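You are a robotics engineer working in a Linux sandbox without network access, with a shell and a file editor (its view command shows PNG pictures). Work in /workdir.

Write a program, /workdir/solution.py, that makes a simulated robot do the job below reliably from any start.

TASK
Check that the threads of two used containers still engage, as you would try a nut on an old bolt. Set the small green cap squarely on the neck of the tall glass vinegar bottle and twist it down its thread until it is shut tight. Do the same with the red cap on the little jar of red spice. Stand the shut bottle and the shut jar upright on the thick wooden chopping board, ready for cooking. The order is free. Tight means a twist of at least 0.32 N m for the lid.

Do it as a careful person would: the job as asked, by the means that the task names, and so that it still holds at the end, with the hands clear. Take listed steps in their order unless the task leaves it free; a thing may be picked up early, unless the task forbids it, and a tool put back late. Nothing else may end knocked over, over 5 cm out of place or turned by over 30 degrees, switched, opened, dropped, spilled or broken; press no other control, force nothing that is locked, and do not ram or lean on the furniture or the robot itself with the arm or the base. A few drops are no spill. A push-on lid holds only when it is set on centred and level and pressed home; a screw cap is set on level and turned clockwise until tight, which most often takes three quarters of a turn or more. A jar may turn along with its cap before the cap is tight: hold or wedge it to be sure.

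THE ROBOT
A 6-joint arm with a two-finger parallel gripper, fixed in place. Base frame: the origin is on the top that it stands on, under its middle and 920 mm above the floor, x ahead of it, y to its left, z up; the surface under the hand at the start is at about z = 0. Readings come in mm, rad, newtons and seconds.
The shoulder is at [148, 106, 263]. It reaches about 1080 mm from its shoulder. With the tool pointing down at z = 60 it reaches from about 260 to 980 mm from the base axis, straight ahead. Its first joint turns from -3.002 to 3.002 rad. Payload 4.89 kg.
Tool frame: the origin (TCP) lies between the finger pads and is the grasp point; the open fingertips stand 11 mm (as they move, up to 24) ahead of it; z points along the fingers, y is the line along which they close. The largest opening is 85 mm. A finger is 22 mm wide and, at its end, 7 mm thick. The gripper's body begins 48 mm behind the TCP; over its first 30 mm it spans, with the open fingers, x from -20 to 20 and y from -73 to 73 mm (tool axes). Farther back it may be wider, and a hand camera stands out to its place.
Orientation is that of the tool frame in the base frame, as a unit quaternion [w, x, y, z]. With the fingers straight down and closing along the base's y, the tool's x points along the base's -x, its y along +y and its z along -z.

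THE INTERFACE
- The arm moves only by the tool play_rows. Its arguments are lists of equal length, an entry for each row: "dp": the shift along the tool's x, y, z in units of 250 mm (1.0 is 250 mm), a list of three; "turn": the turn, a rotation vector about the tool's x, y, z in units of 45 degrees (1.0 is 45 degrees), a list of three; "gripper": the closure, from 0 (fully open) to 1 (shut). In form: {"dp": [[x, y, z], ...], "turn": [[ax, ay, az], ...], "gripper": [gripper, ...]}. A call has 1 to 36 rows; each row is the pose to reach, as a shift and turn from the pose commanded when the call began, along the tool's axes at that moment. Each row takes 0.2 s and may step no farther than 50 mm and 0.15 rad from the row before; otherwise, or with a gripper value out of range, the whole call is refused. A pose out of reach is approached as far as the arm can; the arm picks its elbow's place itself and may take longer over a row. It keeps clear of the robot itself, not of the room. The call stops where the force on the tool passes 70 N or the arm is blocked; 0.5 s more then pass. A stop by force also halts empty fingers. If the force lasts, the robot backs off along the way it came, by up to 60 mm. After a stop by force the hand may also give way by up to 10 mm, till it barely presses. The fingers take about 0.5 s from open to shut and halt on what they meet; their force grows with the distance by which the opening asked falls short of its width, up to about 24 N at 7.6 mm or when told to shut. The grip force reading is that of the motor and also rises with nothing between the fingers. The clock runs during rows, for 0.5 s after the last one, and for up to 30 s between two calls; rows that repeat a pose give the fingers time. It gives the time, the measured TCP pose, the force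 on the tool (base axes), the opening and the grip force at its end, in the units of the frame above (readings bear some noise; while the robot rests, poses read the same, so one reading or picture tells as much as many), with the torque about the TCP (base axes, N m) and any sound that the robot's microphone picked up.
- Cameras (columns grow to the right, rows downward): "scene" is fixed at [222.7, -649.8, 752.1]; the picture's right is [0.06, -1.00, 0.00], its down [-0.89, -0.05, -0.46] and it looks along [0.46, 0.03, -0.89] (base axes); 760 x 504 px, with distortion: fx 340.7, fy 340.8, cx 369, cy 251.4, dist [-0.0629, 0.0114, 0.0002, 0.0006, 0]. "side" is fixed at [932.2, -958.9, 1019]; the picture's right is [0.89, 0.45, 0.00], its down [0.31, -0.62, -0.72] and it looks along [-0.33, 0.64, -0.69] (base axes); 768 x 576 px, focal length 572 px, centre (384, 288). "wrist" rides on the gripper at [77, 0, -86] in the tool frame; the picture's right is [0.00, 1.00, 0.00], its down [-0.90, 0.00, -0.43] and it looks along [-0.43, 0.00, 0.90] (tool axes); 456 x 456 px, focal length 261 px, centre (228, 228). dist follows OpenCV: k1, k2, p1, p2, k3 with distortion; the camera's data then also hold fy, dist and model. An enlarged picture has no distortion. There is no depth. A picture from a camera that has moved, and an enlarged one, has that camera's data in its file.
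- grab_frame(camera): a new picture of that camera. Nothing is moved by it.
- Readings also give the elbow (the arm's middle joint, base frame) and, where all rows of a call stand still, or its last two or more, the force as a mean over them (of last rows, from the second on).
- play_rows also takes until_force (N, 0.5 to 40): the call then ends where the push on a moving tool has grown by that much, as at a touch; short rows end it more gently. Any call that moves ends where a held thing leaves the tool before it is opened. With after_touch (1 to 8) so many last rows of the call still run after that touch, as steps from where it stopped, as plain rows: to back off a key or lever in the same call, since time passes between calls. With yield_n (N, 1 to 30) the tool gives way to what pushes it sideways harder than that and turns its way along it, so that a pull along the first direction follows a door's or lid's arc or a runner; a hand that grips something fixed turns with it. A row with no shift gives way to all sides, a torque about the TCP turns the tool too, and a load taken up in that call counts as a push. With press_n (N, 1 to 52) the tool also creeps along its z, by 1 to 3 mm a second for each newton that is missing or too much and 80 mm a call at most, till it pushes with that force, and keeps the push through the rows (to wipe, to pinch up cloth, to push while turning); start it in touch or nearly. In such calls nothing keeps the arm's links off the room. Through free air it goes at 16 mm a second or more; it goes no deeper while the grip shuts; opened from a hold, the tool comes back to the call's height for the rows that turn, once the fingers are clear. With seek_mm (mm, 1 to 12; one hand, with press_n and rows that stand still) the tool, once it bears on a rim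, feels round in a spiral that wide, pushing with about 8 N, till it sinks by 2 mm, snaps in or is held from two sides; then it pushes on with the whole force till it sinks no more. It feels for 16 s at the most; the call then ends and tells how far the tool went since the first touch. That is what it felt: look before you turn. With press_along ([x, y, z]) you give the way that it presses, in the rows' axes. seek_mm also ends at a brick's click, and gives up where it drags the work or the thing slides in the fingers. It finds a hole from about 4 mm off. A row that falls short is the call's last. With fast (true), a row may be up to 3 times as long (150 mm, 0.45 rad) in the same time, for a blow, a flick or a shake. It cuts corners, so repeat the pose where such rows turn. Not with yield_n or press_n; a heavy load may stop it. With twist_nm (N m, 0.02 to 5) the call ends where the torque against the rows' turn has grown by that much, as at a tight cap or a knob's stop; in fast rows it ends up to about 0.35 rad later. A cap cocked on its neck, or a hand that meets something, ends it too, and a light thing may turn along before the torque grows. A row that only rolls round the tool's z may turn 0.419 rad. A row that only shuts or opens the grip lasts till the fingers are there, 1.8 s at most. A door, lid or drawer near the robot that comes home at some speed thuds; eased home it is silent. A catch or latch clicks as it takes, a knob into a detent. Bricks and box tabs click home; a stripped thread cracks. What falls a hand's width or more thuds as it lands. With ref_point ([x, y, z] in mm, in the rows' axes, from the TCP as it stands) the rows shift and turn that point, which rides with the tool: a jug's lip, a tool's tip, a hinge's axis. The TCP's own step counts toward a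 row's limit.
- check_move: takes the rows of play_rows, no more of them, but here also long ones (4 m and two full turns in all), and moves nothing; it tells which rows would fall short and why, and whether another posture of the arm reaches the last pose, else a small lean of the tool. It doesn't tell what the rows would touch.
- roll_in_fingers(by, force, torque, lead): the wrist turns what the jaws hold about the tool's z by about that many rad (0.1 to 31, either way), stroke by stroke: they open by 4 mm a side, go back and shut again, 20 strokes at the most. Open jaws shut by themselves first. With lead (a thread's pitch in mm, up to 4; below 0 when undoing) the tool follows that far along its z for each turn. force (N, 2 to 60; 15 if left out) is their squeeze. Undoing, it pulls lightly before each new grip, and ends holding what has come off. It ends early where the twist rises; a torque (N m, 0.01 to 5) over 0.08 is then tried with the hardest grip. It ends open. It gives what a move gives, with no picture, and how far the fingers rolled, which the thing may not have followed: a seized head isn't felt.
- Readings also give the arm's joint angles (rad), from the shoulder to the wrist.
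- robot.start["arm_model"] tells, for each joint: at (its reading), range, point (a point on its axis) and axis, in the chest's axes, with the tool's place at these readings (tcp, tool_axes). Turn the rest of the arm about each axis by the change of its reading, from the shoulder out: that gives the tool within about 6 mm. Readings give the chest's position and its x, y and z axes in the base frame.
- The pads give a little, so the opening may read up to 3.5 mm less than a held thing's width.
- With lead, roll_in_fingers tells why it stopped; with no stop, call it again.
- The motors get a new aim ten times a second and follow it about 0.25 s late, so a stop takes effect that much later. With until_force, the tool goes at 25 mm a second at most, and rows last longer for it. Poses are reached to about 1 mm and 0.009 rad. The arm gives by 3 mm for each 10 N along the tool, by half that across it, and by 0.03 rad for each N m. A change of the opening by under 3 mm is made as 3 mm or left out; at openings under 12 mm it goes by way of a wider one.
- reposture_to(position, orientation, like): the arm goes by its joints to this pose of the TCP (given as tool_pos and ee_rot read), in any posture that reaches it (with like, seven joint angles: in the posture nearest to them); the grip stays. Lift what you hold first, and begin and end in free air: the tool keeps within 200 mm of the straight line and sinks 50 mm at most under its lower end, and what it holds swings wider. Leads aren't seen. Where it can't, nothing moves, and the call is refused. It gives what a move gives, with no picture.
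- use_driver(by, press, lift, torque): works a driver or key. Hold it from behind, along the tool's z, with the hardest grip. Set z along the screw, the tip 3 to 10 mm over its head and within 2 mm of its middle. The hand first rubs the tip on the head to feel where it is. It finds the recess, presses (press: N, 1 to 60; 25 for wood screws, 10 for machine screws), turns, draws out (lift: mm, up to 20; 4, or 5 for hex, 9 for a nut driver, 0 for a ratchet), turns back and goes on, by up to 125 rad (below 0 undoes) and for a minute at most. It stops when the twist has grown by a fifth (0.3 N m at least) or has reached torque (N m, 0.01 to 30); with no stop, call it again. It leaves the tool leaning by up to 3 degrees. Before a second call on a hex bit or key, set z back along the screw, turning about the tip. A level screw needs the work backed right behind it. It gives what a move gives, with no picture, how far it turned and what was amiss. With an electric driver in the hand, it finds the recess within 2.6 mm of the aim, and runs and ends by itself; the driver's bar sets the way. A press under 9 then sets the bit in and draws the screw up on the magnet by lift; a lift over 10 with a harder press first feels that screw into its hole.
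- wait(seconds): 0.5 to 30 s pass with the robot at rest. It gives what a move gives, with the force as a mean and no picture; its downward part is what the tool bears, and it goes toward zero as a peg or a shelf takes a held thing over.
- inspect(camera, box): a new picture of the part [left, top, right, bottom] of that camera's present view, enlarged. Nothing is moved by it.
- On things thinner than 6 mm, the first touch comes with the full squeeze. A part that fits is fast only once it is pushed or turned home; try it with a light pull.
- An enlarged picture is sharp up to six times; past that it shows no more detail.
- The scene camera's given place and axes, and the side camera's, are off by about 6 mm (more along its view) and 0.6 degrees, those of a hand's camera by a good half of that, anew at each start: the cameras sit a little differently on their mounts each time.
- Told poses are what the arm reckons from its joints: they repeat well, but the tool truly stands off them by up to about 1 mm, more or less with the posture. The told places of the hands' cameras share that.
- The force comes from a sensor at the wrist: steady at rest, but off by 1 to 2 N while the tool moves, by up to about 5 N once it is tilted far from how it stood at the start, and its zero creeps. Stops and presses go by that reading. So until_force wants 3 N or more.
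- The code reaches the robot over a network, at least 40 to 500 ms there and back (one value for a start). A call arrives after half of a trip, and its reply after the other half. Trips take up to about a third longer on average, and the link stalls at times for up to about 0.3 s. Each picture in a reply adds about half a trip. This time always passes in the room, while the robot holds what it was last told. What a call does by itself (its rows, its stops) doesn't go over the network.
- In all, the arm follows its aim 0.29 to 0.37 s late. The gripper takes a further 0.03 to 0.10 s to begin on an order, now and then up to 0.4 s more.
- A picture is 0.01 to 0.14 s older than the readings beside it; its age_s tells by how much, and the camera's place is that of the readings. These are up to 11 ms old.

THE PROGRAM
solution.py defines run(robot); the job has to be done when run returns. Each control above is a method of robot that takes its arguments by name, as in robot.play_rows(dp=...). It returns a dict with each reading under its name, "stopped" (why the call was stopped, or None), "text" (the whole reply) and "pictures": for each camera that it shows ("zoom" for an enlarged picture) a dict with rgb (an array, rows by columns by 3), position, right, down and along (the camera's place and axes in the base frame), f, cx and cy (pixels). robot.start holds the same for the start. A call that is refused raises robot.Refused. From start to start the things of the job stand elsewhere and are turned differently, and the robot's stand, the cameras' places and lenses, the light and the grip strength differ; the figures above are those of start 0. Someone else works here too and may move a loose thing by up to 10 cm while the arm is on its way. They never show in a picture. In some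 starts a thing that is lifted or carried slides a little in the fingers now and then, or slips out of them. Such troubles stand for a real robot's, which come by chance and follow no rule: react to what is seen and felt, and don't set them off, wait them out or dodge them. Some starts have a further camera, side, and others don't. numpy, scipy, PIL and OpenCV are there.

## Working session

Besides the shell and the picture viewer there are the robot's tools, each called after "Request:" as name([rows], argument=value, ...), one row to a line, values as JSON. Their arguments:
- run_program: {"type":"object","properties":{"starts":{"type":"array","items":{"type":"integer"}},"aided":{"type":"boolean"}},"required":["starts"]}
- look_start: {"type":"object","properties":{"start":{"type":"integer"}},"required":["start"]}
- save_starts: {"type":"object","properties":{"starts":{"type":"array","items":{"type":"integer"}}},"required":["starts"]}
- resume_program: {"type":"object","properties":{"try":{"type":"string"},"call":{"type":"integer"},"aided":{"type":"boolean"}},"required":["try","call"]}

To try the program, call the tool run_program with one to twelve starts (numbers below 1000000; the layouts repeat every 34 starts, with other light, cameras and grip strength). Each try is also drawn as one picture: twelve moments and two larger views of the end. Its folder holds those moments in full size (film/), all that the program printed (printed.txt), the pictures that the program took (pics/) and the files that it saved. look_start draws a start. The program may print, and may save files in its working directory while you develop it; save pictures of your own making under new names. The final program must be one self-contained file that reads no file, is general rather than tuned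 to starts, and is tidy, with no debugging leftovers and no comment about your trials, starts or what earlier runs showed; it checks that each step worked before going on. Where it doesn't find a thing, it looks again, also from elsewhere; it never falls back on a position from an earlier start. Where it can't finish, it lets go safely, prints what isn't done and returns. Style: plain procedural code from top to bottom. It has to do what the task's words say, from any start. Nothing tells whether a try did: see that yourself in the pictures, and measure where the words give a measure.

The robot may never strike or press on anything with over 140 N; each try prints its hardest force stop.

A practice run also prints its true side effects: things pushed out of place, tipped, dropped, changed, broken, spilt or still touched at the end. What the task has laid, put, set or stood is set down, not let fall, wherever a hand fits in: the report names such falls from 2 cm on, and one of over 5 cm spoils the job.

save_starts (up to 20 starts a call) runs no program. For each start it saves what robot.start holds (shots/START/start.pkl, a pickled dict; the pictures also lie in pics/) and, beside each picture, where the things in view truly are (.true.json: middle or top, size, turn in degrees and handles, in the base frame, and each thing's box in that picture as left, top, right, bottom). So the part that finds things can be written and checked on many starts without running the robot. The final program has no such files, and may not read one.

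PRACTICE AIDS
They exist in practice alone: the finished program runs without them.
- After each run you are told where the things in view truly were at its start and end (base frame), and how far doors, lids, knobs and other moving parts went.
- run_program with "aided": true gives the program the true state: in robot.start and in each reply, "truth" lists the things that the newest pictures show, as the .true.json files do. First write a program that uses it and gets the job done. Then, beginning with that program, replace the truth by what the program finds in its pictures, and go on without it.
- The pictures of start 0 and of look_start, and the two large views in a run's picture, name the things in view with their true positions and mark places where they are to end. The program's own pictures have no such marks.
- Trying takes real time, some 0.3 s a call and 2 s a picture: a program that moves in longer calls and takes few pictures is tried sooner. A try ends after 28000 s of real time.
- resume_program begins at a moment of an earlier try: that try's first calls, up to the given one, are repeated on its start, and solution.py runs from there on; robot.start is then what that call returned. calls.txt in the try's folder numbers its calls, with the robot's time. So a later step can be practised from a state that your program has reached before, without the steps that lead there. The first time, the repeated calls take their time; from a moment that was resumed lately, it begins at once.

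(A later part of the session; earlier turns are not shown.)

View /workdir/runs/052_start155/film.png

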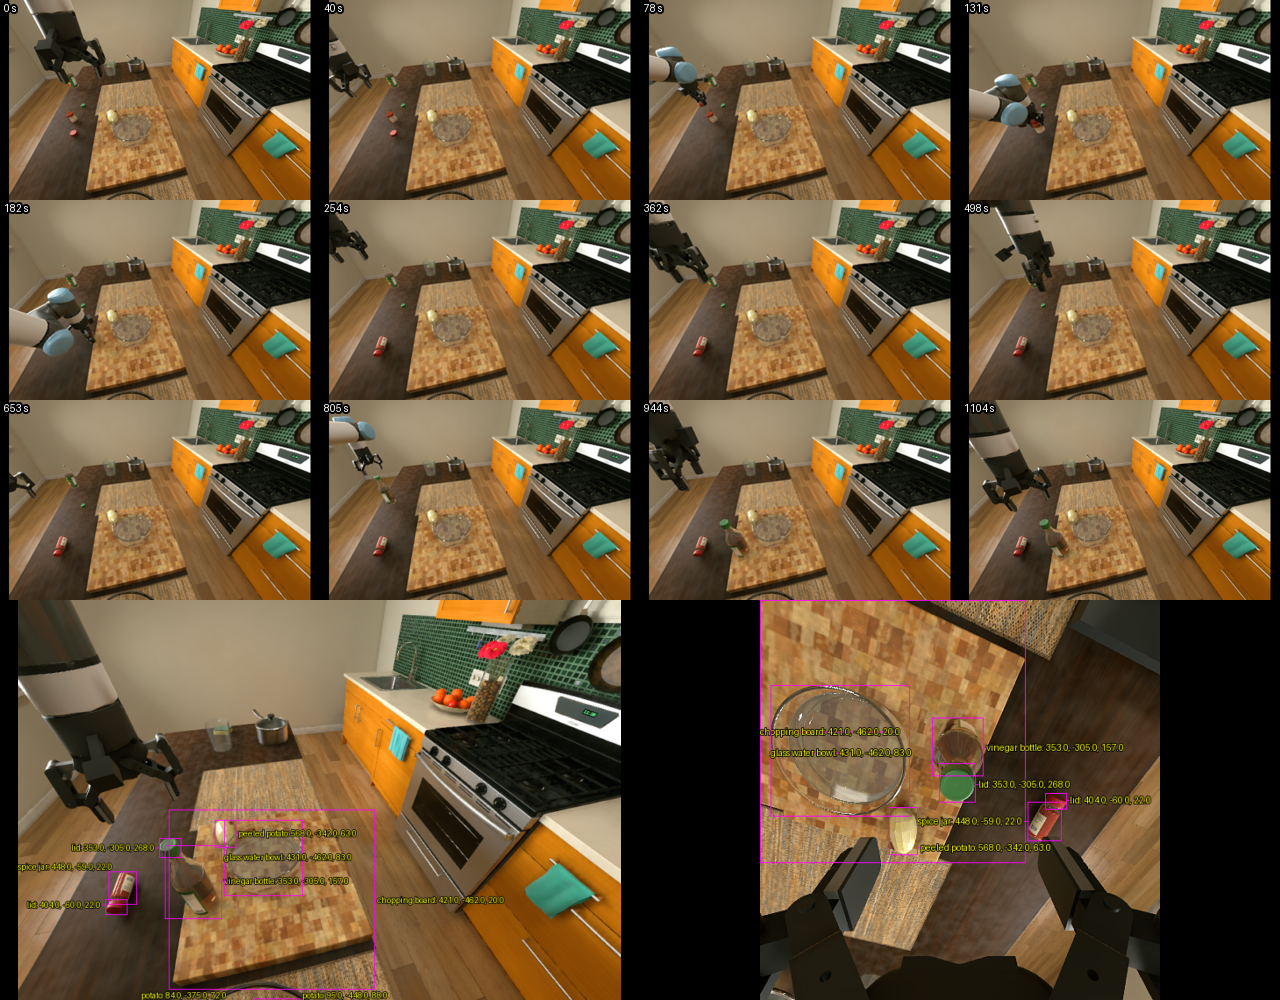

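```bash
cd /workdir; ls; cmp main.py solution.py && echo same; wc -l main.py; sed -n 1,330p main.py
```

```text
devtail.py
exp1.py
exp10.py
exp3.py
exp4.py
exp5.py
exp6.py
exp7.py
exp8.py
exp9.py
fits.py
fitset.pkl
last
lastb
lg
lib0.py
lib1.py
log.txt
main.py
main_v1.py
main_v2.py
main_v3.py
main_v4.py
main_v5.py
mk
mke
mont.py
pics
plan.py
plan2.py
plan3.py
runs
sheet.png
sheet.py
shots
show.py
solution.py
start0
t1.py
t10.py
t11.py
t12.py
t13.py
t14.py
t15.py
t16.py
t17.py
t18.py
t19.py
t2.py
t20.py
t21.py
t22.py
t23.py
t3.py
t4.py
t5.py
t6.py
t7.py
t8.py
t9.py
tl.py
tl2.py
tops.pkl
truth_util.py
turned.py
v
v.png
v43.png
vis0.py
vis1.py
same
1181 main.py
"""Screw the caps onto the spice jar and the vinegar bottle and stand both on the chopping board.

Everything is found with the wrist camera. The fingers run each cap down its thread. The last
twist is given with the palm, whose push holds the glass on the table; the narrow jar is wedged
against the side of the board as well. Lengths are in mm, angles in rad, forces in N.
"""
from types import SimpleNamespace

import cv2
import numpy as np
from scipy.spatial.transform import Rotation

# The robot
CAMERA_PLACE = (77.0, 0.0, -86.0)
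CAMERA_TILT = np.radians(25.4)
CAMERA_F, CAMERA_SIZE = 261.0, 456
FULL_GAP = 85.0
PALM = 48.0             # behind the TCP
FINGERTIP = 24.0        # ahead of the TCP, with the fingers shut
ROLL = 2.9              # how far the wrist rolls either way
UPRIGHT_REACH = 890.0   # farther out the hand has to lean
TRAVEL_Z = 335.0
SURVEY = [((400, -330, 470), -1.57, 0.0), ((400, -200, 470), -0.3, 0.0), ((430, 60, 470), 0.0, 0.0),
          ((640, 60, 470), 0.0, 0.2), ((600, -170, 470), 0.0, 0.1), ((790, -150, 470), 0.0, 0.4),
          ((820, 60, 470), 0.0, 0.45)]

# The job
BOARD_LENGTH, BOARD_DEPTH, BOARD_TOP = 440.0, 429.0, 40.0
CAP_HEIGHT = 18.0
THREAD_DROP = 3.0       # how far a cap sinks from the start of its thread to its seat
HOVER = 19.0            # glass is carried this close above what it stands on
PALM_PUSH, WEDGE_PUSH = 51.0, 16.0
PALM_CANT = 0.035       # the palm bears on the side of the cap away from the board, so the jar cannot tip
PINCH = (2.0, 0.0, 20.0)                # where in the tool's frame a cap is held to be turned over
PINCH_PITCHES = (np.pi / 6, -np.pi / 3)  # a quarter turn that keeps the camera off the table
TIGHT = 0.44            # N m, with a margin over the 0.32 asked for
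ATTEMPTS, TWISTS = 8, 3  # tries for a vessel, and of them with the palm

# A plan of the work top
CELL = 3.0
GRID_X, GRID_Y = np.meshgrid(np.arange(0.0, 1260, CELL), np.arange(-750.0, 300, CELL))

arm = SimpleNamespace()
room = SimpleNamespace()


class Setback(Exception):
    """A step did not turn out as it should."""


class Hitch(Setback):
    """A setback after which it is still known where everything stands."""


# ---------------------------------------------------------------- the things

def redness(rgb):
    r, g, b = np.moveaxis(cv2.GaussianBlur(rgb.astype(np.float32), (0, 0), 0.8), 2, 0)
    return np.minimum(r - g, r - 2 * g + b) / (r + 20)


def greenness(rgb):
    r, g, b = np.moveaxis(cv2.GaussianBlur(rgb.astype(np.float32), (0, 0), 0.8), 2, 0)
    return np.maximum((g - np.maximum(r, b)) / (g + 20), -0.1)


def describe_things():
    """An outline is a list of level arcs (radius, height, from, to) with the thing's colour inside
    (outside for a negative radius). Their degrees count both ways from the side facing the camera.
    A far grip is the hand's lean, the height that it aims at and how far short of that the TCP stays."""
    def thing(**facts):
        return SimpleNamespace(xy=None, foot=0.0, guesses=[], capped=False, tight=False, twists=0,
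                               fallen=False, axis=None, **facts)

    def cap(**facts):
        return thing(height=CAP_HEIGHT, weight=0.0, grip_z=25.5, far_grip=(0.52, 10.0, 20.0), least_share=0.75,
                     camera_place=np.array(CAMERA_PLACE), **facts)

    red = cap(name="red cap", tint=redness, least_tint=0.27, radius=19.6, width=39,
              outline=[(19.7, 0, 0, 80), (19.3, 17.3, 100, 180)])
    green = cap(name="green cap", tint=greenness, least_tint=0.08, radius=15.8, width=31.5,
                outline=[(15.8, 0, 0, 80), (15.2, 17.6, 100, 180)])
    room.jar = thing(name="spice jar", cap=red, tint=redness, radius=21.5, width=43, height=104.0, weight=1.5,
                     grip_z=70.0, far_grip=(0.6, 73.0, 5.0), look_z=175.0, screw_push=15, slack=10, wedged=True,
                     outline=[(14.6, 75.5, 115, 180), (16.2, 101.5, 0, 52), (21.2, 73, 60, 108)], least_share=0.62,
                     capped_outline=[(19.3, 103.3, 92, 180), (21.4, 73, 48, 72)])
    room.bottle = thing(name="vinegar bottle", cap=green, tint=greenness, radius=33.0, width=31, height=237.0, weight=7.3,
                        grip_z=228.0, far_grip=(0.87, 214.0, 5.0), look_z=295.0, screw_push=4, slack=4, wedged=False,
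                        outline=[(15.9, 213, 0, 104), (-13.7, 215.9, 0, 80)], least_share=0.72,
                        capped_outline=[(15.8, 219, 0, 80), (15.2, 236.6, 100, 180)])
    room.things = [red, green, room.jar, room.bottle]
    room.board = None
    room.clutter = []


def others(thing):
    """The other things that stand in a known place."""
    return [t for t in room.things if t is not thing and t is not arm.held and t.xy is not None]


def heading(angle):
    return np.array([np.cos(angle), np.sin(angle)])


def at(xy, z):
    return np.array([xy[0], xy[1], z], float)


# ---------------------------------------------------------------- moving

def orient(yaw, pitch=0.0):
    """The tool's axes: fingers down, leaning outward by pitch, turned by yaw about the vertical."""
    return Rotation.from_euler("yz", [-pitch, yaw]).as_matrix() @ np.diag([-1.0, 1.0, -1.0])


def middle_yaw(xy):
    """The yaw at which the wrist's roll is in the middle of its range."""
    x, y = xy[0] - 60, xy[1]
    return np.arctan2(y, x) - np.arcsin(134 / np.hypot(x, y))


def measured():
    w, x, y, z = arm.reply["ee_rot"]
    return np.array(arm.reply["tool_pos"], float), Rotation.from_quat([x, y, z, w]).as_matrix()


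def adopt_measured():
    """Take the measured pose for the commanded one."""
    arm.p, arm.axes = measured()
    axes, joints = arm.axes, arm.reply["joint angles"]
    yaw = np.arctan2(-axes[0, 1], axes[1, 1])
    arm.yaw = yaw + 2 * np.pi * np.round((joints[0] - joints[-1] - yaw) / (2 * np.pi))
    arm.pitch = np.arctan2(axes[:2, 2] @ heading(yaw), -axes[2, 2])


def move(p=None, yaw=None, pitch=None, step=40.0, turn=0.14, hold=0, cant=(0, 0, 0), **options):
    """Go straight to a pose, turned further by the small rotation vector cant. Returns False if
    the move ended early."""
    begin = np.r_[arm.p, arm.yaw, arm.pitch]
    end = np.r_[arm.p if p is None else p, arm.yaw if yaw is None else yaw, arm.pitch if pitch is None else pitch]
    change = end - begin
    count = int(np.ceil(max(1, np.linalg.norm(change[:3]) / step, np.linalg.norm(change[3:]) / turn)))
    rows = [begin + change * min(1, (i + 1) / count) for i in range(count + hold)]
    per_call = min(36, int(3 / turn))
    for first in range(0, len(rows), per_call):
        part = rows[first:first + per_call]
        frames = [Rotation.from_rotvec(cant).as_matrix() @ orient(*row[3:]) for row in part]
        arm.reply = arm.robot.play_rows(
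            dp=[(arm.axes.T @ (row[:3] - arm.p) / 250).tolist() for row in part],
            turn=[(Rotation.from_matrix(arm.axes.T @ frame).as_rotvec() / (np.pi / 4)).tolist() for frame in frames],
            gripper=[arm.closure] * len(part), **options)
        arm.p, (arm.yaw, arm.pitch), arm.axes = part[-1][:3], part[-1][3:], frames[-1]
        if arm.reply["stopped"] or "out of reach" in arm.reply["text"]:
            adopt_measured()
            if arm.held and "left the tool" in arm.reply["text"]:
                raise Setback(f"the {arm.held.name} slipped out of the fingers")
            return False
    return True


def go(p, yaw=None, pitch=None, **options):
    """A move through free air that has to arrive."""
    yaw, pitch = arm.yaw if yaw is None else yaw, arm.pitch if pitch is None else pitch
    for _ in range(3):
        if not move(p, yaw, pitch, **options):
            raise Setback(f"a move fell short ({arm.reply['stopped'] or 'out of reach'})")
        place, axes = measured()
        askew = Rotation.from_matrix(axes.T @ orient(yaw, pitch)).magnitude()
        if np.abs(place - arm.p).max() < 1.5 and askew < 0.016:
            return
        adopt_measured()


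def go_exactly(p):
    go(p, hold=1)
    for _ in range(3):
        miss = p[:2] - measured()[0][:2]
        if np.linalg.norm(miss) < 0.3:
            return
        move(arm.p + at(miss, 0), hold=1)


def roll(yaw):
    if not move(yaw=yaw, turn=0.4, hold=2):
        raise Setback("the wrist could not turn")


def rise():
    if arm.p[2] < TRAVEL_Z - 5:
        go(at(arm.p, TRAVEL_Z) if arm.pitch < 0.1 else arm.p - orient(arm.yaw, arm.pitch)[:, 2] * 200)


def travel(p, yaw, pitch=0.0):
    """Go over the top of everything to a pose."""
    rise()
    go(at(p, max(p[2], TRAVEL_Z)), yaw, pitch, hold=1)
    if p[2] < TRAVEL_Z:
        go(p, hold=1)


def feel(way, force=4, step=2):
    """Creep along a way. Returns whether the hand, or what it holds, met something."""
    return not move(arm.p + way, step=step, until_force=force)


def set_gap(gap):
    arm.closure = float(np.clip(1 - gap / FULL_GAP, 0, 1))
    arm.reply = arm.robot.play_rows(dp=[[0, 0, 0]], turn=[[0, 0, 0]], gripper=[arm.closure])


# ---------------------------------------------------------------- seeing

def project(camera, points):
    d = np.asarray(points, float) - camera["position"]
    depth = np.maximum(d @ camera["along"], 1e-3)
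    return (camera["cx"] + camera["f"] * (d @ camera["right"]) / depth,
            camera["cy"] + camera["f"] * (d @ camera["down"]) / depth)


def take_picture(aim=None, half_width=None):
    """A wrist picture, enlarged round a point if one is given. The camera's place is reckoned
    from the tool's, so that what is measured in the picture fits the arm's own readings."""
    place, axes = measured()
    s, c = np.sin(CAMERA_TILT), np.cos(CAMERA_TILT)
    camera = dict(position=place + axes @ arm.camera_place, right=axes[:, 1], down=axes @ [-c, 0, -s],
                  along=axes @ [-s, 0, c], f=CAMERA_F, cx=CAMERA_SIZE / 2, cy=CAMERA_SIZE / 2)
    half = CAMERA_SIZE if aim is None else max(38, int(CAMERA_F * half_width / np.linalg.norm(aim - camera["position"]) * 1.15))
    if 2 * half >= CAMERA_SIZE:
        shot = arm.robot.grab_frame(camera="wrist")["pictures"]["wrist"]
    else:
        left, top = (int(np.clip(v - half, 0, CAMERA_SIZE - 2 * half)) for v in project(camera, aim))
        shot = arm.robot.inspect(camera="wrist", box=[left, top, left + 2 * half, top + 2 * half])["pictures"]["zoom"]
    camera.update({key: shot[key] for key in ("rgb", "f", "cx", "cy")})
    return camera


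def sample(picture, image, points):
    """The image's values where a two-dimensional array of points appears in the picture."""
    u, v = project(picture, points)
    return cv2.remap(image, (u - 0.5).astype(np.float32), (v - 0.5).astype(np.float32), cv2.INTER_LINEAR)


def from_above(picture, image, z):
    return sample(picture, image, np.dstack([GRID_X, GRID_Y, np.full_like(GRID_X, z)]))


def in_view(picture, z):
    """The cells of the plan that the picture shows at this height, clear of the fingers."""
    v, u = np.mgrid[:picture["rgb"].shape[0], :picture["rgb"].shape[1]]
    across, down = (u - picture["cx"]) / picture["f"], (v - picture["cy"]) / picture["f"]
    free = down < 0.03 if arm.held else (down < 0.13) | ((np.abs(across) < 0.33) & (down < 0.65))
    return cv2.erode(from_above(picture, free.astype(np.float32), z), np.ones((9, 9))) > 0.99


def mosaic(pictures, z):
    seen = [in_view(picture, z)[..., None] for picture in pictures]
    total = sum(from_above(picture, picture["rgb"], z).astype(np.float32) * s for picture, s in zip(pictures, seen))
    return (total / np.maximum(sum(seen), 1)).astype(np.float32), sum(seen)[..., 0] > 0


def cell_of(xy):
    return (np.clip(np.round((xy[..., 1] - GRID_Y[0, 0]) / CELL).astype(int), 0, GRID_Y.shape[0] - 1),
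            np.clip(np.round((xy[..., 0] - GRID_X[0, 0]) / CELL).astype(int), 0, GRID_X.shape[1] - 1))


def outline_contrast(picture, tint, outline, foot, centres, margin):
    """For each centre, the step in colour across the outline at points all along it."""
    facing = np.arctan2(*(picture["position"][:2] - centres).T[::-1])[:, None]
    steps = []
    for radius, z, first, last in outline:
        angles = np.radians(np.arange(first + 4, last, 8.0))
        angles = facing + np.r_[angles, -angles]
        inside, outside = (sample(picture, tint, np.dstack([centres[:, :1] + r * np.cos(angles),
                                                            centres[:, 1:] + r * np.sin(angles),
                                                            np.full_like(angles, foot + z)]))
                           for r in (abs(radius - margin), abs(radius + margin)))
        steps.append(inside - outside)
    return np.hstack(steps)


def square_of(xy, reach, step):
    a = np.arange(-reach, reach + step / 2, step)
    return np.stack(np.meshgrid(xy[0] + a, xy[1] + a), -1).reshape(-1, 2)


def mid_height(outline):
    return np.mean([arc[1] for arc in outline])


def fit_outline(picture, tint, outline, foot, xy, reach):
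    """Where within reach of xy the outline fits best, and the share of it that shows there.
    Its size may vary a little, since the camera sits nearer or farther than it is told to."""
    middle = mid_height(outline)
    distance = np.linalg.norm(picture["position"] - at(xy, foot + middle))

    def best(image, centres, shifts, margin, bounds):
        sized = [[(r * size, middle + (z - middle) * size, first, last) for r, z, first, last in outline]
                 for size in 1 + shifts / distance]
        scores = np.array([np.clip(outline_contrast(picture, image, arcs, foot, centres, margin), *bounds).mean(1) for arcs in sized])
        size, centre = np.unravel_index(scores.argmax(), scores.shape)
        return centres[centre], sized[size]

    xy, _ = best(tint, square_of(xy, reach, max(1.0, reach / 70)), np.array([-9, 0, 9]), 1.5, (-0.1, 0.2))
    smooth = cv2.GaussianBlur(tint, (0, 0), 0.5 * picture["f"] / distance)
    xy, arcs = best(smooth, square_of(xy, 2.1, 0.1), np.arange(-16, 17, 2), 0.8, (-1, 1))
    return xy, float((outline_contrast(picture, tint, arcs, foot, xy[None], 1.5) > 0.07).mean())


def blot_out(picture, image, thing, margin, bottom, top):
    """Wipe a thing, between two heights over its foot, from an image."""
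    points = np.array([at(thing.xy + (thing.radius + margin) * heading(a), thing.foot + z)
                       for a in np.arange(0, 6.28, 0.4) for z in (bottom, top)])
    if ((points - picture["position"]) @ picture["along"]).min() > 30:
        cv2.fillConvexPoly(image, cv2.convexHull(np.stack(project(picture, points), 1).astype(np.int32)), float(np.median(image)))


def patch_of(cap, reach):
    """The least rectangle round the patch of a cap's colour, whichever way the cap lies, as its
    middle, its sides and the direction of the first side. None if there is no such patch."""
    z = cap.foot + (CAP_HEIGHT / 2 if cap.axis is None else cap.radius)
    picture = take_picture(at(cap.xy, z), reach + 35)
    tint = cap.tint(picture["rgb"])
    for other in others(cap) if reach > 50 else []:
        blot_out(picture, tint, other, 2, 0, min(other.height, 130))
    a = np.arange(-reach - 35, reach + 35, 0.5)
    x, y = np.meshgrid(cap.xy[0] + a, cap.xy[1] + a)
    coloured = (sample(picture, tint, np.dstack([x, y, np.full_like(x, z)])) > cap.least_tint).astype(np.uint8)
    coloured = cv2.morphologyEx(cv2.morphologyEx(coloured, cv2.MORPH_CLOSE, np.ones((5, 5))), cv2.MORPH_OPEN, np.ones((3, 3)))
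    boxes = [cv2.minAreaRect(contour) for contour in cv2.findContours(coloured, cv2.RETR_EXTERNAL, cv2.CHAIN_APPROX_SIMPLE)[0]]
    patches = [(cap.xy + a[0] + np.multiply(middle, 0.5), np.multiply(sides, 0.5), np.radians(angle)) for middle, sides, angle in boxes]
```

```bash
cd /workdir; sed -n 330,760p main.py
```

```text
    patches = [(cap.xy + a[0] + np.multiply(middle, 0.5), np.multiply(sides, 0.5), np.radians(angle)) for middle, sides, angle in boxes]
    longest = cap.width + 20 + 20 * np.linalg.norm(picture["position"][:2] - cap.xy) / (picture["position"][2] - z)
    patches = [patch for patch in patches if patch[1].min() > CAP_HEIGHT - 5 and cap.width - 6 < patch[1].max() < longest]
    return min(patches, key=lambda patch: np.linalg.norm(patch[0] - cap.xy), default=None)


def sight(thing, reach, least_share=None):
    """Look for a thing within reach of where it is thought to be. Returns its place or None."""
    if thing.fallen:
        patch = patch_of(thing, reach)
        return patch and patch[0]
    outline = thing.capped_outline if thing.capped else thing.outline
    picture = take_picture(at(thing.xy, thing.foot + mid_height(outline)), reach + 28)
    tint = thing.tint(picture["rgb"])
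    for other in others(thing) if reach > 50 else []:
        blot_out(picture, tint, other, 2, 0, min(other.height, 130))
    xy, share = fit_outline(picture, tint, outline, thing.foot, thing.xy, reach)
    return xy if share > (least_share or thing.least_share) else None


def ring_kernel(inner, outer):
    a = np.arange(-14, 15) * CELL
    r = np.hypot(*np.meshgrid(a, a))
    kernel = ((r >= inner) & (r <= outer)).astype(np.float32)
    return kernel / kernel.sum()


def likely_places(pictures, masks, z, kernel):
    """Places, best first, at which the pictures agree on a patch of colour at this height."""
    total, views = np.zeros(GRID_X.shape), np.zeros(GRID_X.shape)
    for picture, mask in zip(pictures, masks):
        seen = in_view(picture, z)
        total += seen * np.sqrt(np.clip(cv2.filter2D(from_above(picture, mask, z), -1, kernel), 0, 1))
        views += seen
    score = np.where((views >= 2) & (GRID_X > 200), total / (views + 0.3), 0) ** 2
    places = []
    while len(places) < 3 and score.max() > 0.2:
        best = np.unravel_index(score.argmax(), score.shape)
        places.append((float(score[best]), np.array([GRID_X[best], GRID_Y[best]])))
        score[np.hypot(GRID_X - GRID_X[best], GRID_Y - GRID_Y[best]) < 45] = 0
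    return places


def guess_place(thing, pictures, masks):
    """Keep the likeliest places of a thing, on the table or on the board."""
    if thing is room.bottle and not thing.capped:
        z, kernel = 215, 2.5 * (ring_kernel(9, 18) - ring_kernel(24, 33))
    elif thing is room.jar:
        z, kernel = 90 if thing.capped else 68, ring_kernel(0, 19)
    else:
        r = thing.cap.radius if thing.capped else thing.radius
        z, kernel = thing.height - 8, ring_kernel(0, r - 2) - ring_kernel(r + 7, r + 16)
    found = [(score, xy, foot) for foot in (0.0, BOARD_TOP)
             for score, xy in likely_places(pictures, masks, foot + z, kernel)
             if (board_distance(xy) < 0) == (foot > 0)]
    thing.guesses = [guess[1:] for guess in sorted(found, key=lambda guess: -guess[0])]
    thing.xy, thing.foot = thing.guesses.pop(0) if thing.guesses else (None, 0.0)


def find_board(pictures):
    """The board's rough place: a rectangle more yellow than what lies round its front half."""
    plan, seen = mosaic(pictures, BOARD_TOP)
    yellow = np.clip(plan[..., 1] - plan[..., 2], 0, 70)
    a = np.arange(-110, 111) * CELL
    x, y = np.meshgrid(a, a)
    best = (0.0, None, None)
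    for angle in np.radians(np.arange(-45, 46, 3.0)):
        along, out = x * np.cos(angle) + y * np.sin(angle), y * np.cos(angle) - x * np.sin(angle)
        beyond = np.maximum(np.abs(along) - BOARD_LENGTH / 2, out - BOARD_DEPTH / 2)
        means = []
        for band in ((beyond > -30) & (beyond < 0), (beyond > 0) & (beyond < 30)):
            kernel = (band & (out > 0)).astype(np.float32)
            shown = cv2.filter2D(seen.astype(np.float32), -1, kernel, borderType=cv2.BORDER_CONSTANT)
            means.append(np.where(shown > 0.8 * kernel.sum(), cv2.filter2D(yellow, -1, kernel) / np.maximum(shown, 1), np.nan))
        score = np.nan_to_num(means[0] - means[1])
        cell = np.unravel_index(score.argmax(), score.shape)
        if score[cell] > best[0]:
            best = (score[cell], np.array([GRID_X[cell], GRID_Y[cell]]), angle)
    if best[0] < 10:
        raise Setback("the chopping board is not in sight")
    room.board = SimpleNamespace(front=best[1] + BOARD_DEPTH / 2 * heading(best[2] + np.pi / 2), angle=best[2])


def by_board(along, out):
    """A point given along the board's front edge and outward from it."""
    board = room.board
    return (board.front + np.multiply.outer(along, heading(board.angle))
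            + np.multiply.outer(out, heading(board.angle + np.pi / 2)))


def board_distance(xy):
    d = xy - by_board(0, -BOARD_DEPTH / 2)
    return np.maximum(np.abs(d @ heading(room.board.angle)) - BOARD_LENGTH / 2,
                      np.abs(d @ heading(room.board.angle + np.pi / 2)) - BOARD_DEPTH / 2)


def study_board():
    """Measure the board's front edge from straight above it, and note what lies on the board."""
    travel(at(by_board(0, -95), 400), room.board.angle - np.pi / 2)
    picture = take_picture()
    along, out = np.meshgrid(np.arange(-190.0, 191, 5), np.arange(-40.0, 40, 0.5), indexing="ij")
    light = np.log(cv2.GaussianBlur(picture["rgb"][..., 1].astype(np.float32), (0, 0), 0.8) + 15)
    strip = sample(picture, light, np.dstack([by_board(along, out), np.full_like(along, BOARD_TOP)]))
    edge = out[0, 4:-4][(strip[:, :-8] - strip[:, 8:]).argmax(1)]
    on_line = np.abs(edge - np.median(edge)) < 15
    for tolerance in (6, 3, 2):
        if on_line.mean() < 0.4:
            raise Setback("the front edge of the board does not show")
        slope, offset = np.polyfit(along[on_line, 0], edge[on_line], 1)
        on_line = np.abs(edge - offset - slope * along[:, 0]) < tolerance
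    room.board.front, room.board.angle = by_board(0, offset), room.board.angle + np.arctan(slope)

    plan, seen = mosaic([picture], BOARD_TOP + 20)
    plan = cv2.GaussianBlur(plan, (0, 0), 2.5)
    paleness = (plan[..., 1] + plan[..., 2] / 2) / (plan[..., 0] + 1)
    top = seen & (board_distance(np.dstack([GRID_X, GRID_Y])) < -15)
    foreign = cv2.morphologyEx((top & (paleness > np.median(paleness[top]) + 0.17)).astype(np.uint8),
                               cv2.MORPH_OPEN, np.ones((7, 7)))
    room.clutter = [(np.array([x, y]), 15.0, BOARD_TOP + 60)
                    for x, y, taken in zip(*(a[::4, ::4].ravel() for a in (GRID_X, GRID_Y, foreign))) if taken]


def map_table(pictures):
    """How far each cell of the plan is from the edge of the bare table, which is darker than all else."""
    plan, seen = mosaic(pictures, 0.0)
    light = cv2.medianBlur(plan[..., 1].astype(np.uint8), 7)
    along = np.arange(-100.0, 200, 5)
    table, board = (np.median(light[cell_of(by_board(along, out))]) for out in (90, -50))
    bare = (seen & (light < 0.62 * table + 0.38 * board) & (GRID_X > 250)).astype(np.uint8)
    bare = cv2.morphologyEx(bare, cv2.MORPH_CLOSE, np.ones((21, 21)))
    room.bare = cv2.distanceTransform(bare, cv2.DIST_L2, 5) * CELL


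def survey():
    """Look the whole table over, each time from slightly different places."""
    if not arm.held:
        set_gap(FULL_GAP)
    shift = [(0, 0, 0), (-25, 50, -20), (10, -50, -40)][arm.surveys % 3]
    arm.surveys += 1
    pictures = []
    for place, yaw, pitch in SURVEY:
        go(np.add(place, shift), yaw, pitch, hold=1)
        pictures.append(take_picture())
    if room.board is None:
        find_board(pictures)
    map_table(pictures)

    reds = [np.clip((redness(picture["rgb"]) - 0.2) / 0.2, 0, 1) for picture in pictures]
    tints = [greenness(picture["rgb"]) for picture in pictures]
    greens = [np.clip((tint - 0.04) / 0.12, 0, 1) for tint in tints]
    thin_greens = [np.clip(cv2.morphologyEx(tint, cv2.MORPH_TOPHAT, np.ones((9, 9))) / 0.12, 0, 1) for tint in tints]
    for vessel, cap_masks, masks in ((room.bottle, greens, thin_greens), (room.jar, reds, reds)):
        if vessel.capped:
            masks = cap_masks
        elif vessel.cap is not arm.held:
            guess_place(vessel.cap, pictures, cap_masks)
            for picture, mask in zip(pictures, masks) if vessel.cap.xy is not None else []:
                blot_out(picture, mask, vessel.cap, 8, 0, CAP_HEIGHT)
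        guess_place(vessel, pictures, masks)
        for picture, mask in zip(pictures, reds) if vessel is room.bottle and vessel.xy is not None else []:
            blot_out(picture, mask, vessel, 4, 30, 130)


def is_far(thing):
    return np.linalg.norm(thing.xy) > UPRIGHT_REACH


def leaning_pose(thing, back, swing=0.0):
    """The pose of a leaning hand this far short of its grip on a far thing."""
    yaw = np.arctan2(thing.xy[1], thing.xy[0] - 60) + swing
    lean, z, short = thing.far_grip
    return at(thing.xy, thing.foot + z) - orient(yaw, lean)[:, 2] * (back + short), yaw, lean


def locate(thing, yaw=None):
    """Make sure of a thing's place from a safe height. If it is not there, look round that place
    from both sides, and then at the other places that the survey offered."""
    while thing.xy is not None:
        for reach, turn in ((30, 0.0), (125, 0.0), (125, np.pi)):
            if is_far(thing):
                back = (TRAVEL_Z - thing.foot - thing.grip_z) / np.cos(thing.far_grip[0])
                travel(*leaning_pose(thing, back + 40 + 20 * turn))
            else:
                side = middle_yaw(thing.xy) + 1.5 if yaw is None else yaw
                travel(at(thing.xy, TRAVEL_Z + thing.foot), opposite_yaw(thing.xy, side) if turn else side)
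            xy = sight(thing, reach)
            if xy is not None:
                thing.xy = xy
                return
        thing.xy, thing.foot = thing.guesses.pop(0) if thing.guesses else (None, 0.0)
    raise Setback(f"the {thing.name} is not in sight")


def opposite_yaw(xy, yaw):
    middle = middle_yaw(xy)
    return float(np.clip(yaw - np.pi * np.sign(yaw - middle), middle - ROLL, middle + ROLL))


def confirm_place(thing, yaw=None):
    thought = thing.xy
    locate(thing, yaw)
    if np.linalg.norm(thing.xy - thought) > 20:
        raise Hitch(f"the {thing.name} has been moved")


def approach(thing, yaw):
    """Come over a thing at a safe height, unless the hand is over it already."""
    if np.linalg.norm(arm.p[:2] - thing.xy) > 15 or arm.pitch > 0.1:
        confirm_place(thing, yaw)


def hover_over(thing, z, yaw):
    """Bring the hand to this height and yaw over a thing, and see where exactly the thing is."""
    approach(thing, yaw)
    if abs(yaw - arm.yaw) > 0.05:
        move(at(arm.p, max(z, arm.p[2])))
        roll(yaw)
    go(at(thing.xy, z), hold=1)
    xy = sight(thing, 16)
    if xy is None:
        confirm_place(thing, yaw)
        travel(at(thing.xy, z), yaw)
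        xy = sight(thing, 10, least_share=0.45)
    if xy is None:
        raise Setback(f"the {thing.name} does not show from close by")
    return xy


def centre_on(thing, z, yaw):
    """Like hover_over, but to a fraction of a millimetre. The mean of two views from opposite
    sides is free of the error in the camera's mounting, and their difference shows that error."""
    other_yaw = opposite_yaw(thing.xy, yaw)
    approach(thing, other_yaw)
    look_z = z if turning_room(thing, at(thing.xy, z)) > 10 else TRAVEL_Z - 40
    (first, first_axes), (second, second_axes) = [(hover_over(thing, look_z, side), measured()[1][:2, :2])
                                                  for side in (other_yaw, yaw)]
    error = np.linalg.solve(first_axes - second_axes, first - second)
    if np.linalg.norm(error) > 10:
        raise Setback(f"the two views of the {thing.name} disagree")
    thing.xy = first - first_axes @ error
    arm.camera_place[:2] -= error
    if look_z > z and np.linalg.norm(hover_over(thing, z, yaw) - thing.xy) > 6:
        raise Hitch(f"the {thing.name} has been moved")


def examine(cap):
    """See from straight above whether a fallen cap lies on its edge, and which way its axis points."""
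    cap.axis = None
    locate(cap)
    if is_far(cap):
        return
    go(at(cap.xy - (orient(arm.yaw) @ arm.camera_place)[:2], arm.p[2]), hold=1)
    patch = patch_of(cap, 15)
    if patch is None:
        raise Setback(f"the {cap.name} does not show from above")
    cap.xy, sides, direction = patch
    cap.axis = direction + np.pi / 2 * sides.argmin() if sides.min() < 0.8 * sides.max() else None


def shows_hollow(cap):
    """Whether a cap lies on its back: then its far half shows the inner wall, darker than the rim."""
    cap.xy = hover_over(cap, cap.foot + CAP_HEIGHT + 48, best_yaw(cap)[0])
    picture = take_picture(at(cap.xy, cap.foot + CAP_HEIGHT), 35)
    xy, _ = fit_outline(picture, cap.tint(picture["rgb"]), cap.outline, cap.foot, cap.xy, 5)
    radii, angles = np.meshgrid(cap.radius - np.arange(0, 9, 0.25), np.arctan2(*(xy - picture["position"][:2])[::-1]) + np.arange(-0.6, 0.61, 0.05))
    far_half = np.dstack([xy[0] + radii * np.cos(angles), xy[1] + radii * np.sin(angles), np.full_like(radii, cap.foot + CAP_HEIGHT)])
    light = np.median(sample(picture, picture["rgb"].max(2), far_half), axis=0)
    return np.median(light[16:]) < 0.75 * light[:12].max()


def held_cap_top():
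    """The height of the held cap's top, which may have slid in the fingers. It is seen from its far
    edge: the outermost step in colour, since glare makes further steps inside."""
    cap, (place, axes) = arm.held, measured()
    heights = place[2] - cap.grip_z + CAP_HEIGHT + np.arange(-22.0, 22, 0.25)
    picture = take_picture(at(place, heights.mean()), 40)
    picture["position"] = place + axes @ cap.camera_place
    tint = np.maximum(cap.tint(picture["rgb"]), 0)
    steps = np.array([np.median(outline_contrast(picture, tint, [(cap.radius, z, 140, 180)], 0.0, place[None, :2], 0.8))
                      for z in heights])
    if steps.max() < 0.04:
        raise Setback(f"the {cap.name} does not show in the fingers")
    return heights[steps > steps.max() / 4].max()


def gauge_held_cap():
    """Fit the camera's height to a cap that has just been gripped where it lies."""
    cap = arm.held
    cap.camera_place = arm.camera_place.copy()
    cap.camera_place[2] += held_cap_top() - cap.foot - CAP_HEIGHT


# ---------------------------------------------------------------- keeping clear

def clearance(places, yaw, pitch=0.0, gap=FULL_GAP, skip=(), load=None, lift=0.0):
    """For each place of the TCP, the level distance from the hand, the wrist and a carried thing
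    to the nearest thing in their way. The hand is taken as a set of balls (x, y, z, radius)."""
    places = np.atleast_2d(places)
    finger = gap / 2 + 5
    balls = np.array([(0, side * y, z, r) for side in (-1, 1) for y, z, r in ((finger, 12, 13), (finger + 12, -22, 20), (52, -62, 26))]
                     + [(0, 0, -100, 46), (82, -18, -90, 32), (82, 18, -90, 32), (-45, 0, -100, 25), (0, 0, -242, 55)])
    offsets = balls[:, :3] @ orient(yaw, pitch).T
    ahead = middle_yaw(places.mean(0))
    wrist = [offsets[-1] - at(100 * heading(ahead) + right * heading(ahead + np.pi / 2), 0) for right in (0, 127)]
    centres = places[:, None] + np.vstack([offsets, wrist])
    radii = np.r_[balls[:, 3], 60, 60]
    lows = centres[..., 2] - radii
    if load:
        centres = np.hstack([centres, places[:, None]])
        radii, lows = np.r_[radii, load.radius], np.c_[lows, np.full(len(places), lift)]
    gaps = np.where(lows < BOARD_TOP, board_distance(centres[..., :2]) - radii, np.inf).min(1)
    standing = [(t.xy, t.radius, t.foot + t.height) for t in others(load) if all(t is not s for s in skip)]
    for xy, radius, top in standing + room.clutter:
        distances = np.linalg.norm(centres[..., :2] - xy, axis=2) - radii - radius
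        gaps = np.minimum(gaps, np.where(lows < top + 5, distances, np.inf).min(1))
    return gaps


def turning_room(thing, place):
    return min(clearance(place, yaw, skip=[thing])[0] for yaw in np.arange(0, 2 * np.pi, 0.3))


def best_yaw(thing):
    """The yaw that leaves the most room round the hand as it grips a thing, and that room."""
    yaws = middle_yaw(thing.xy) + np.r_[np.arange(0.3, 2.8, 0.1), np.arange(-0.3, -2.8, -0.1)]
    if thing.axis is not None:
        yaws = thing.axis + np.pi * np.arange(-2, 3)
        yaws = yaws[np.abs(yaws - middle_yaw(thing.xy)) < ROLL]
    place = at(thing.xy, thing.foot + thing.grip_z)
    rooms = np.array([min(clearance(place, yaw, gap=thing.width + 22, skip=[thing])[0], 60) for yaw in yaws])
    return yaws[rooms.argmax()], rooms.max()


def route(thing, goal, z, yaw, pitch):
    """How far to lift a thing that is gripped at height z, and the corners of a short, clear way
    over the table to the goal, or None. It is lifted over a cap only if there is no way round."""
    def narrowest(points):
        line = np.vstack([np.linspace(a, b, int(np.linalg.norm(b - a) / 8) + 2) for a, b in zip(points, points[1:])])
        return clearance(np.c_[line, np.full(len(line), z + lift)], yaw, pitch, thing.width, load=thing, lift=lift).min()

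    corners = square_of((thing.xy + goal) / 2, 300, 30)
    corners = corners[(room.bare[cell_of(corners)] > thing.radius)
                      & (np.linalg.norm(corners, axis=1) < max(UPRIGHT_REACH, np.linalg.norm(thing.xy)))]
    corners = sorted(corners, key=lambda c: np.linalg.norm(c - thing.xy) + np.linalg.norm(c - goal))
    for lift in (HOVER, HOVER + CAP_HEIGHT):
        needed = min(20, narrowest([thing.xy, thing.xy]) - 1, narrowest([goal, goal]) - 1)
        for way in [[goal]] + [[corner, goal] for corner in corners]:
            if narrowest([thing.xy] + way) >= needed:
                return lift, way
    return None


def grip_pose(thing):
    """The pose in which a thing is gripped, and the room that the hand has there."""
    if is_far(thing):
        place, yaw, pitch = leaning_pose(thing, 0)
        return (place, yaw, pitch), clearance([place, leaning_pose(thing, 115)[0]], yaw, pitch, skip=[thing]).min()
    yaw, free = best_yaw(thing)
    return (at(thing.xy, thing.foot + thing.grip_z), yaw, 0.0), free


def elbow_room(thing):
    """The room to spare for the work on a thing. The hand has to turn all round the jar."""
    if thing is room.jar and wants_twist(thing) and not is_far(thing):
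        return turning_room(thing, at(thing.xy, thing.foot + thing.grip_z)) - 15
    return grip_pose(thing)[1] + 5


def free_spots(thing, nearest):
    """Spots on the bare table where a thing is easy to work on, best first."""
    spots = square_of((650, -50), 260, 20)
    reach, edge = np.linalg.norm(spots, axis=1), room.bare[cell_of(spots)]
    apart = np.min([np.linalg.norm(spots - t.xy, axis=1) for t in others(thing)] + [board_distance(spots) + 30], axis=0)
    cost = np.linalg.norm(spots - thing.xy, axis=1) - 4 * np.minimum(edge, 90) - 4 * np.minimum(apart, 170)
    good = (edge > thing.radius + 12) & (apart > 75) & (reach > nearest) & (reach < UPRIGHT_REACH - 30)
    return spots[good][np.argsort(cost[good])]


def spot_for(thing):
    """A free spot to which a thing can be carried and where it crowds nothing, or None."""
    (place, yaw, pitch), stands_at = grip_pose(thing)[0], thing.xy
    spots = free_spots(thing, 600 if pitch else 450)
    thing.xy = None
    needs = [(t, min(10, elbow_room(t) - 1)) for t in others(thing) if t.foot == 0] + [(thing, 10)]
    for spot in spots[np.linalg.norm(spots - stands_at, axis=1) > 50][:120]:
        thing.xy = spot
        roomy = (clearance(at(spot, place[2]), yaw, pitch, thing.width + 22, skip=[thing])[0] > 5
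                 and all(elbow_room(t) > need for t, need in needs))
        thing.xy = stands_at
        if roomy and route(thing, spot, place[2], yaw, pitch):
            return spot
    thing.xy = stands_at
    return None


def lane(vessel):
    """Where along the board's front edge a vessel is best lifted onto it."""
    along = np.arange(-160.0, 161, 10)
    spots = by_board(along, -55)
    taken = [(t.xy, t.radius + 110 * (t is room.bottle), 0) for t in others(vessel)] + room.clutter
    free = np.full(len(along), 45.0)
    for out in (-55, 0, 40):
        for xy, radius, _ in taken:
            free = np.minimum(free, np.linalg.norm(by_board(along, out) - xy, axis=1) - radius - vessel.radius)
    preferred = 50 if vessel is room.jar else -70
    score = np.where(spots[:, 0] > 265, free - 0.1 * np.abs(along - preferred), -np.inf)
    if free[score.argmax()] < 10:
        raise Setback("there is no free place on the board")
    return along[score.argmax()]


# ---------------------------------------------------------------- handling

def close_on(thing):
    set_gap(thing.width + 12)
    arm.idle_force = np.array(arm.reply["ft_force"])
    set_gap(0)
    gap = arm.reply["finger_gap"]
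    if not (CAP_HEIGHT if thing.fallen else thing.width) - 7 < gap < thing.width + 4:
        set_gap(thing.width + 22)
        raise Setback(f"the fingers closed to {gap:.0f} mm, not on the {thing.name}")
    arm.held = thing


def take(thing, yaw):
    """Grip a thing from above."""
    top = thing.foot + thing.height
    if thing.height > CAP_HEIGHT:
        set_gap(FULL_GAP)
        thing.xy = hover_over(thing, top + 40, yaw)
        go(at(thing.xy, top + 14))
```

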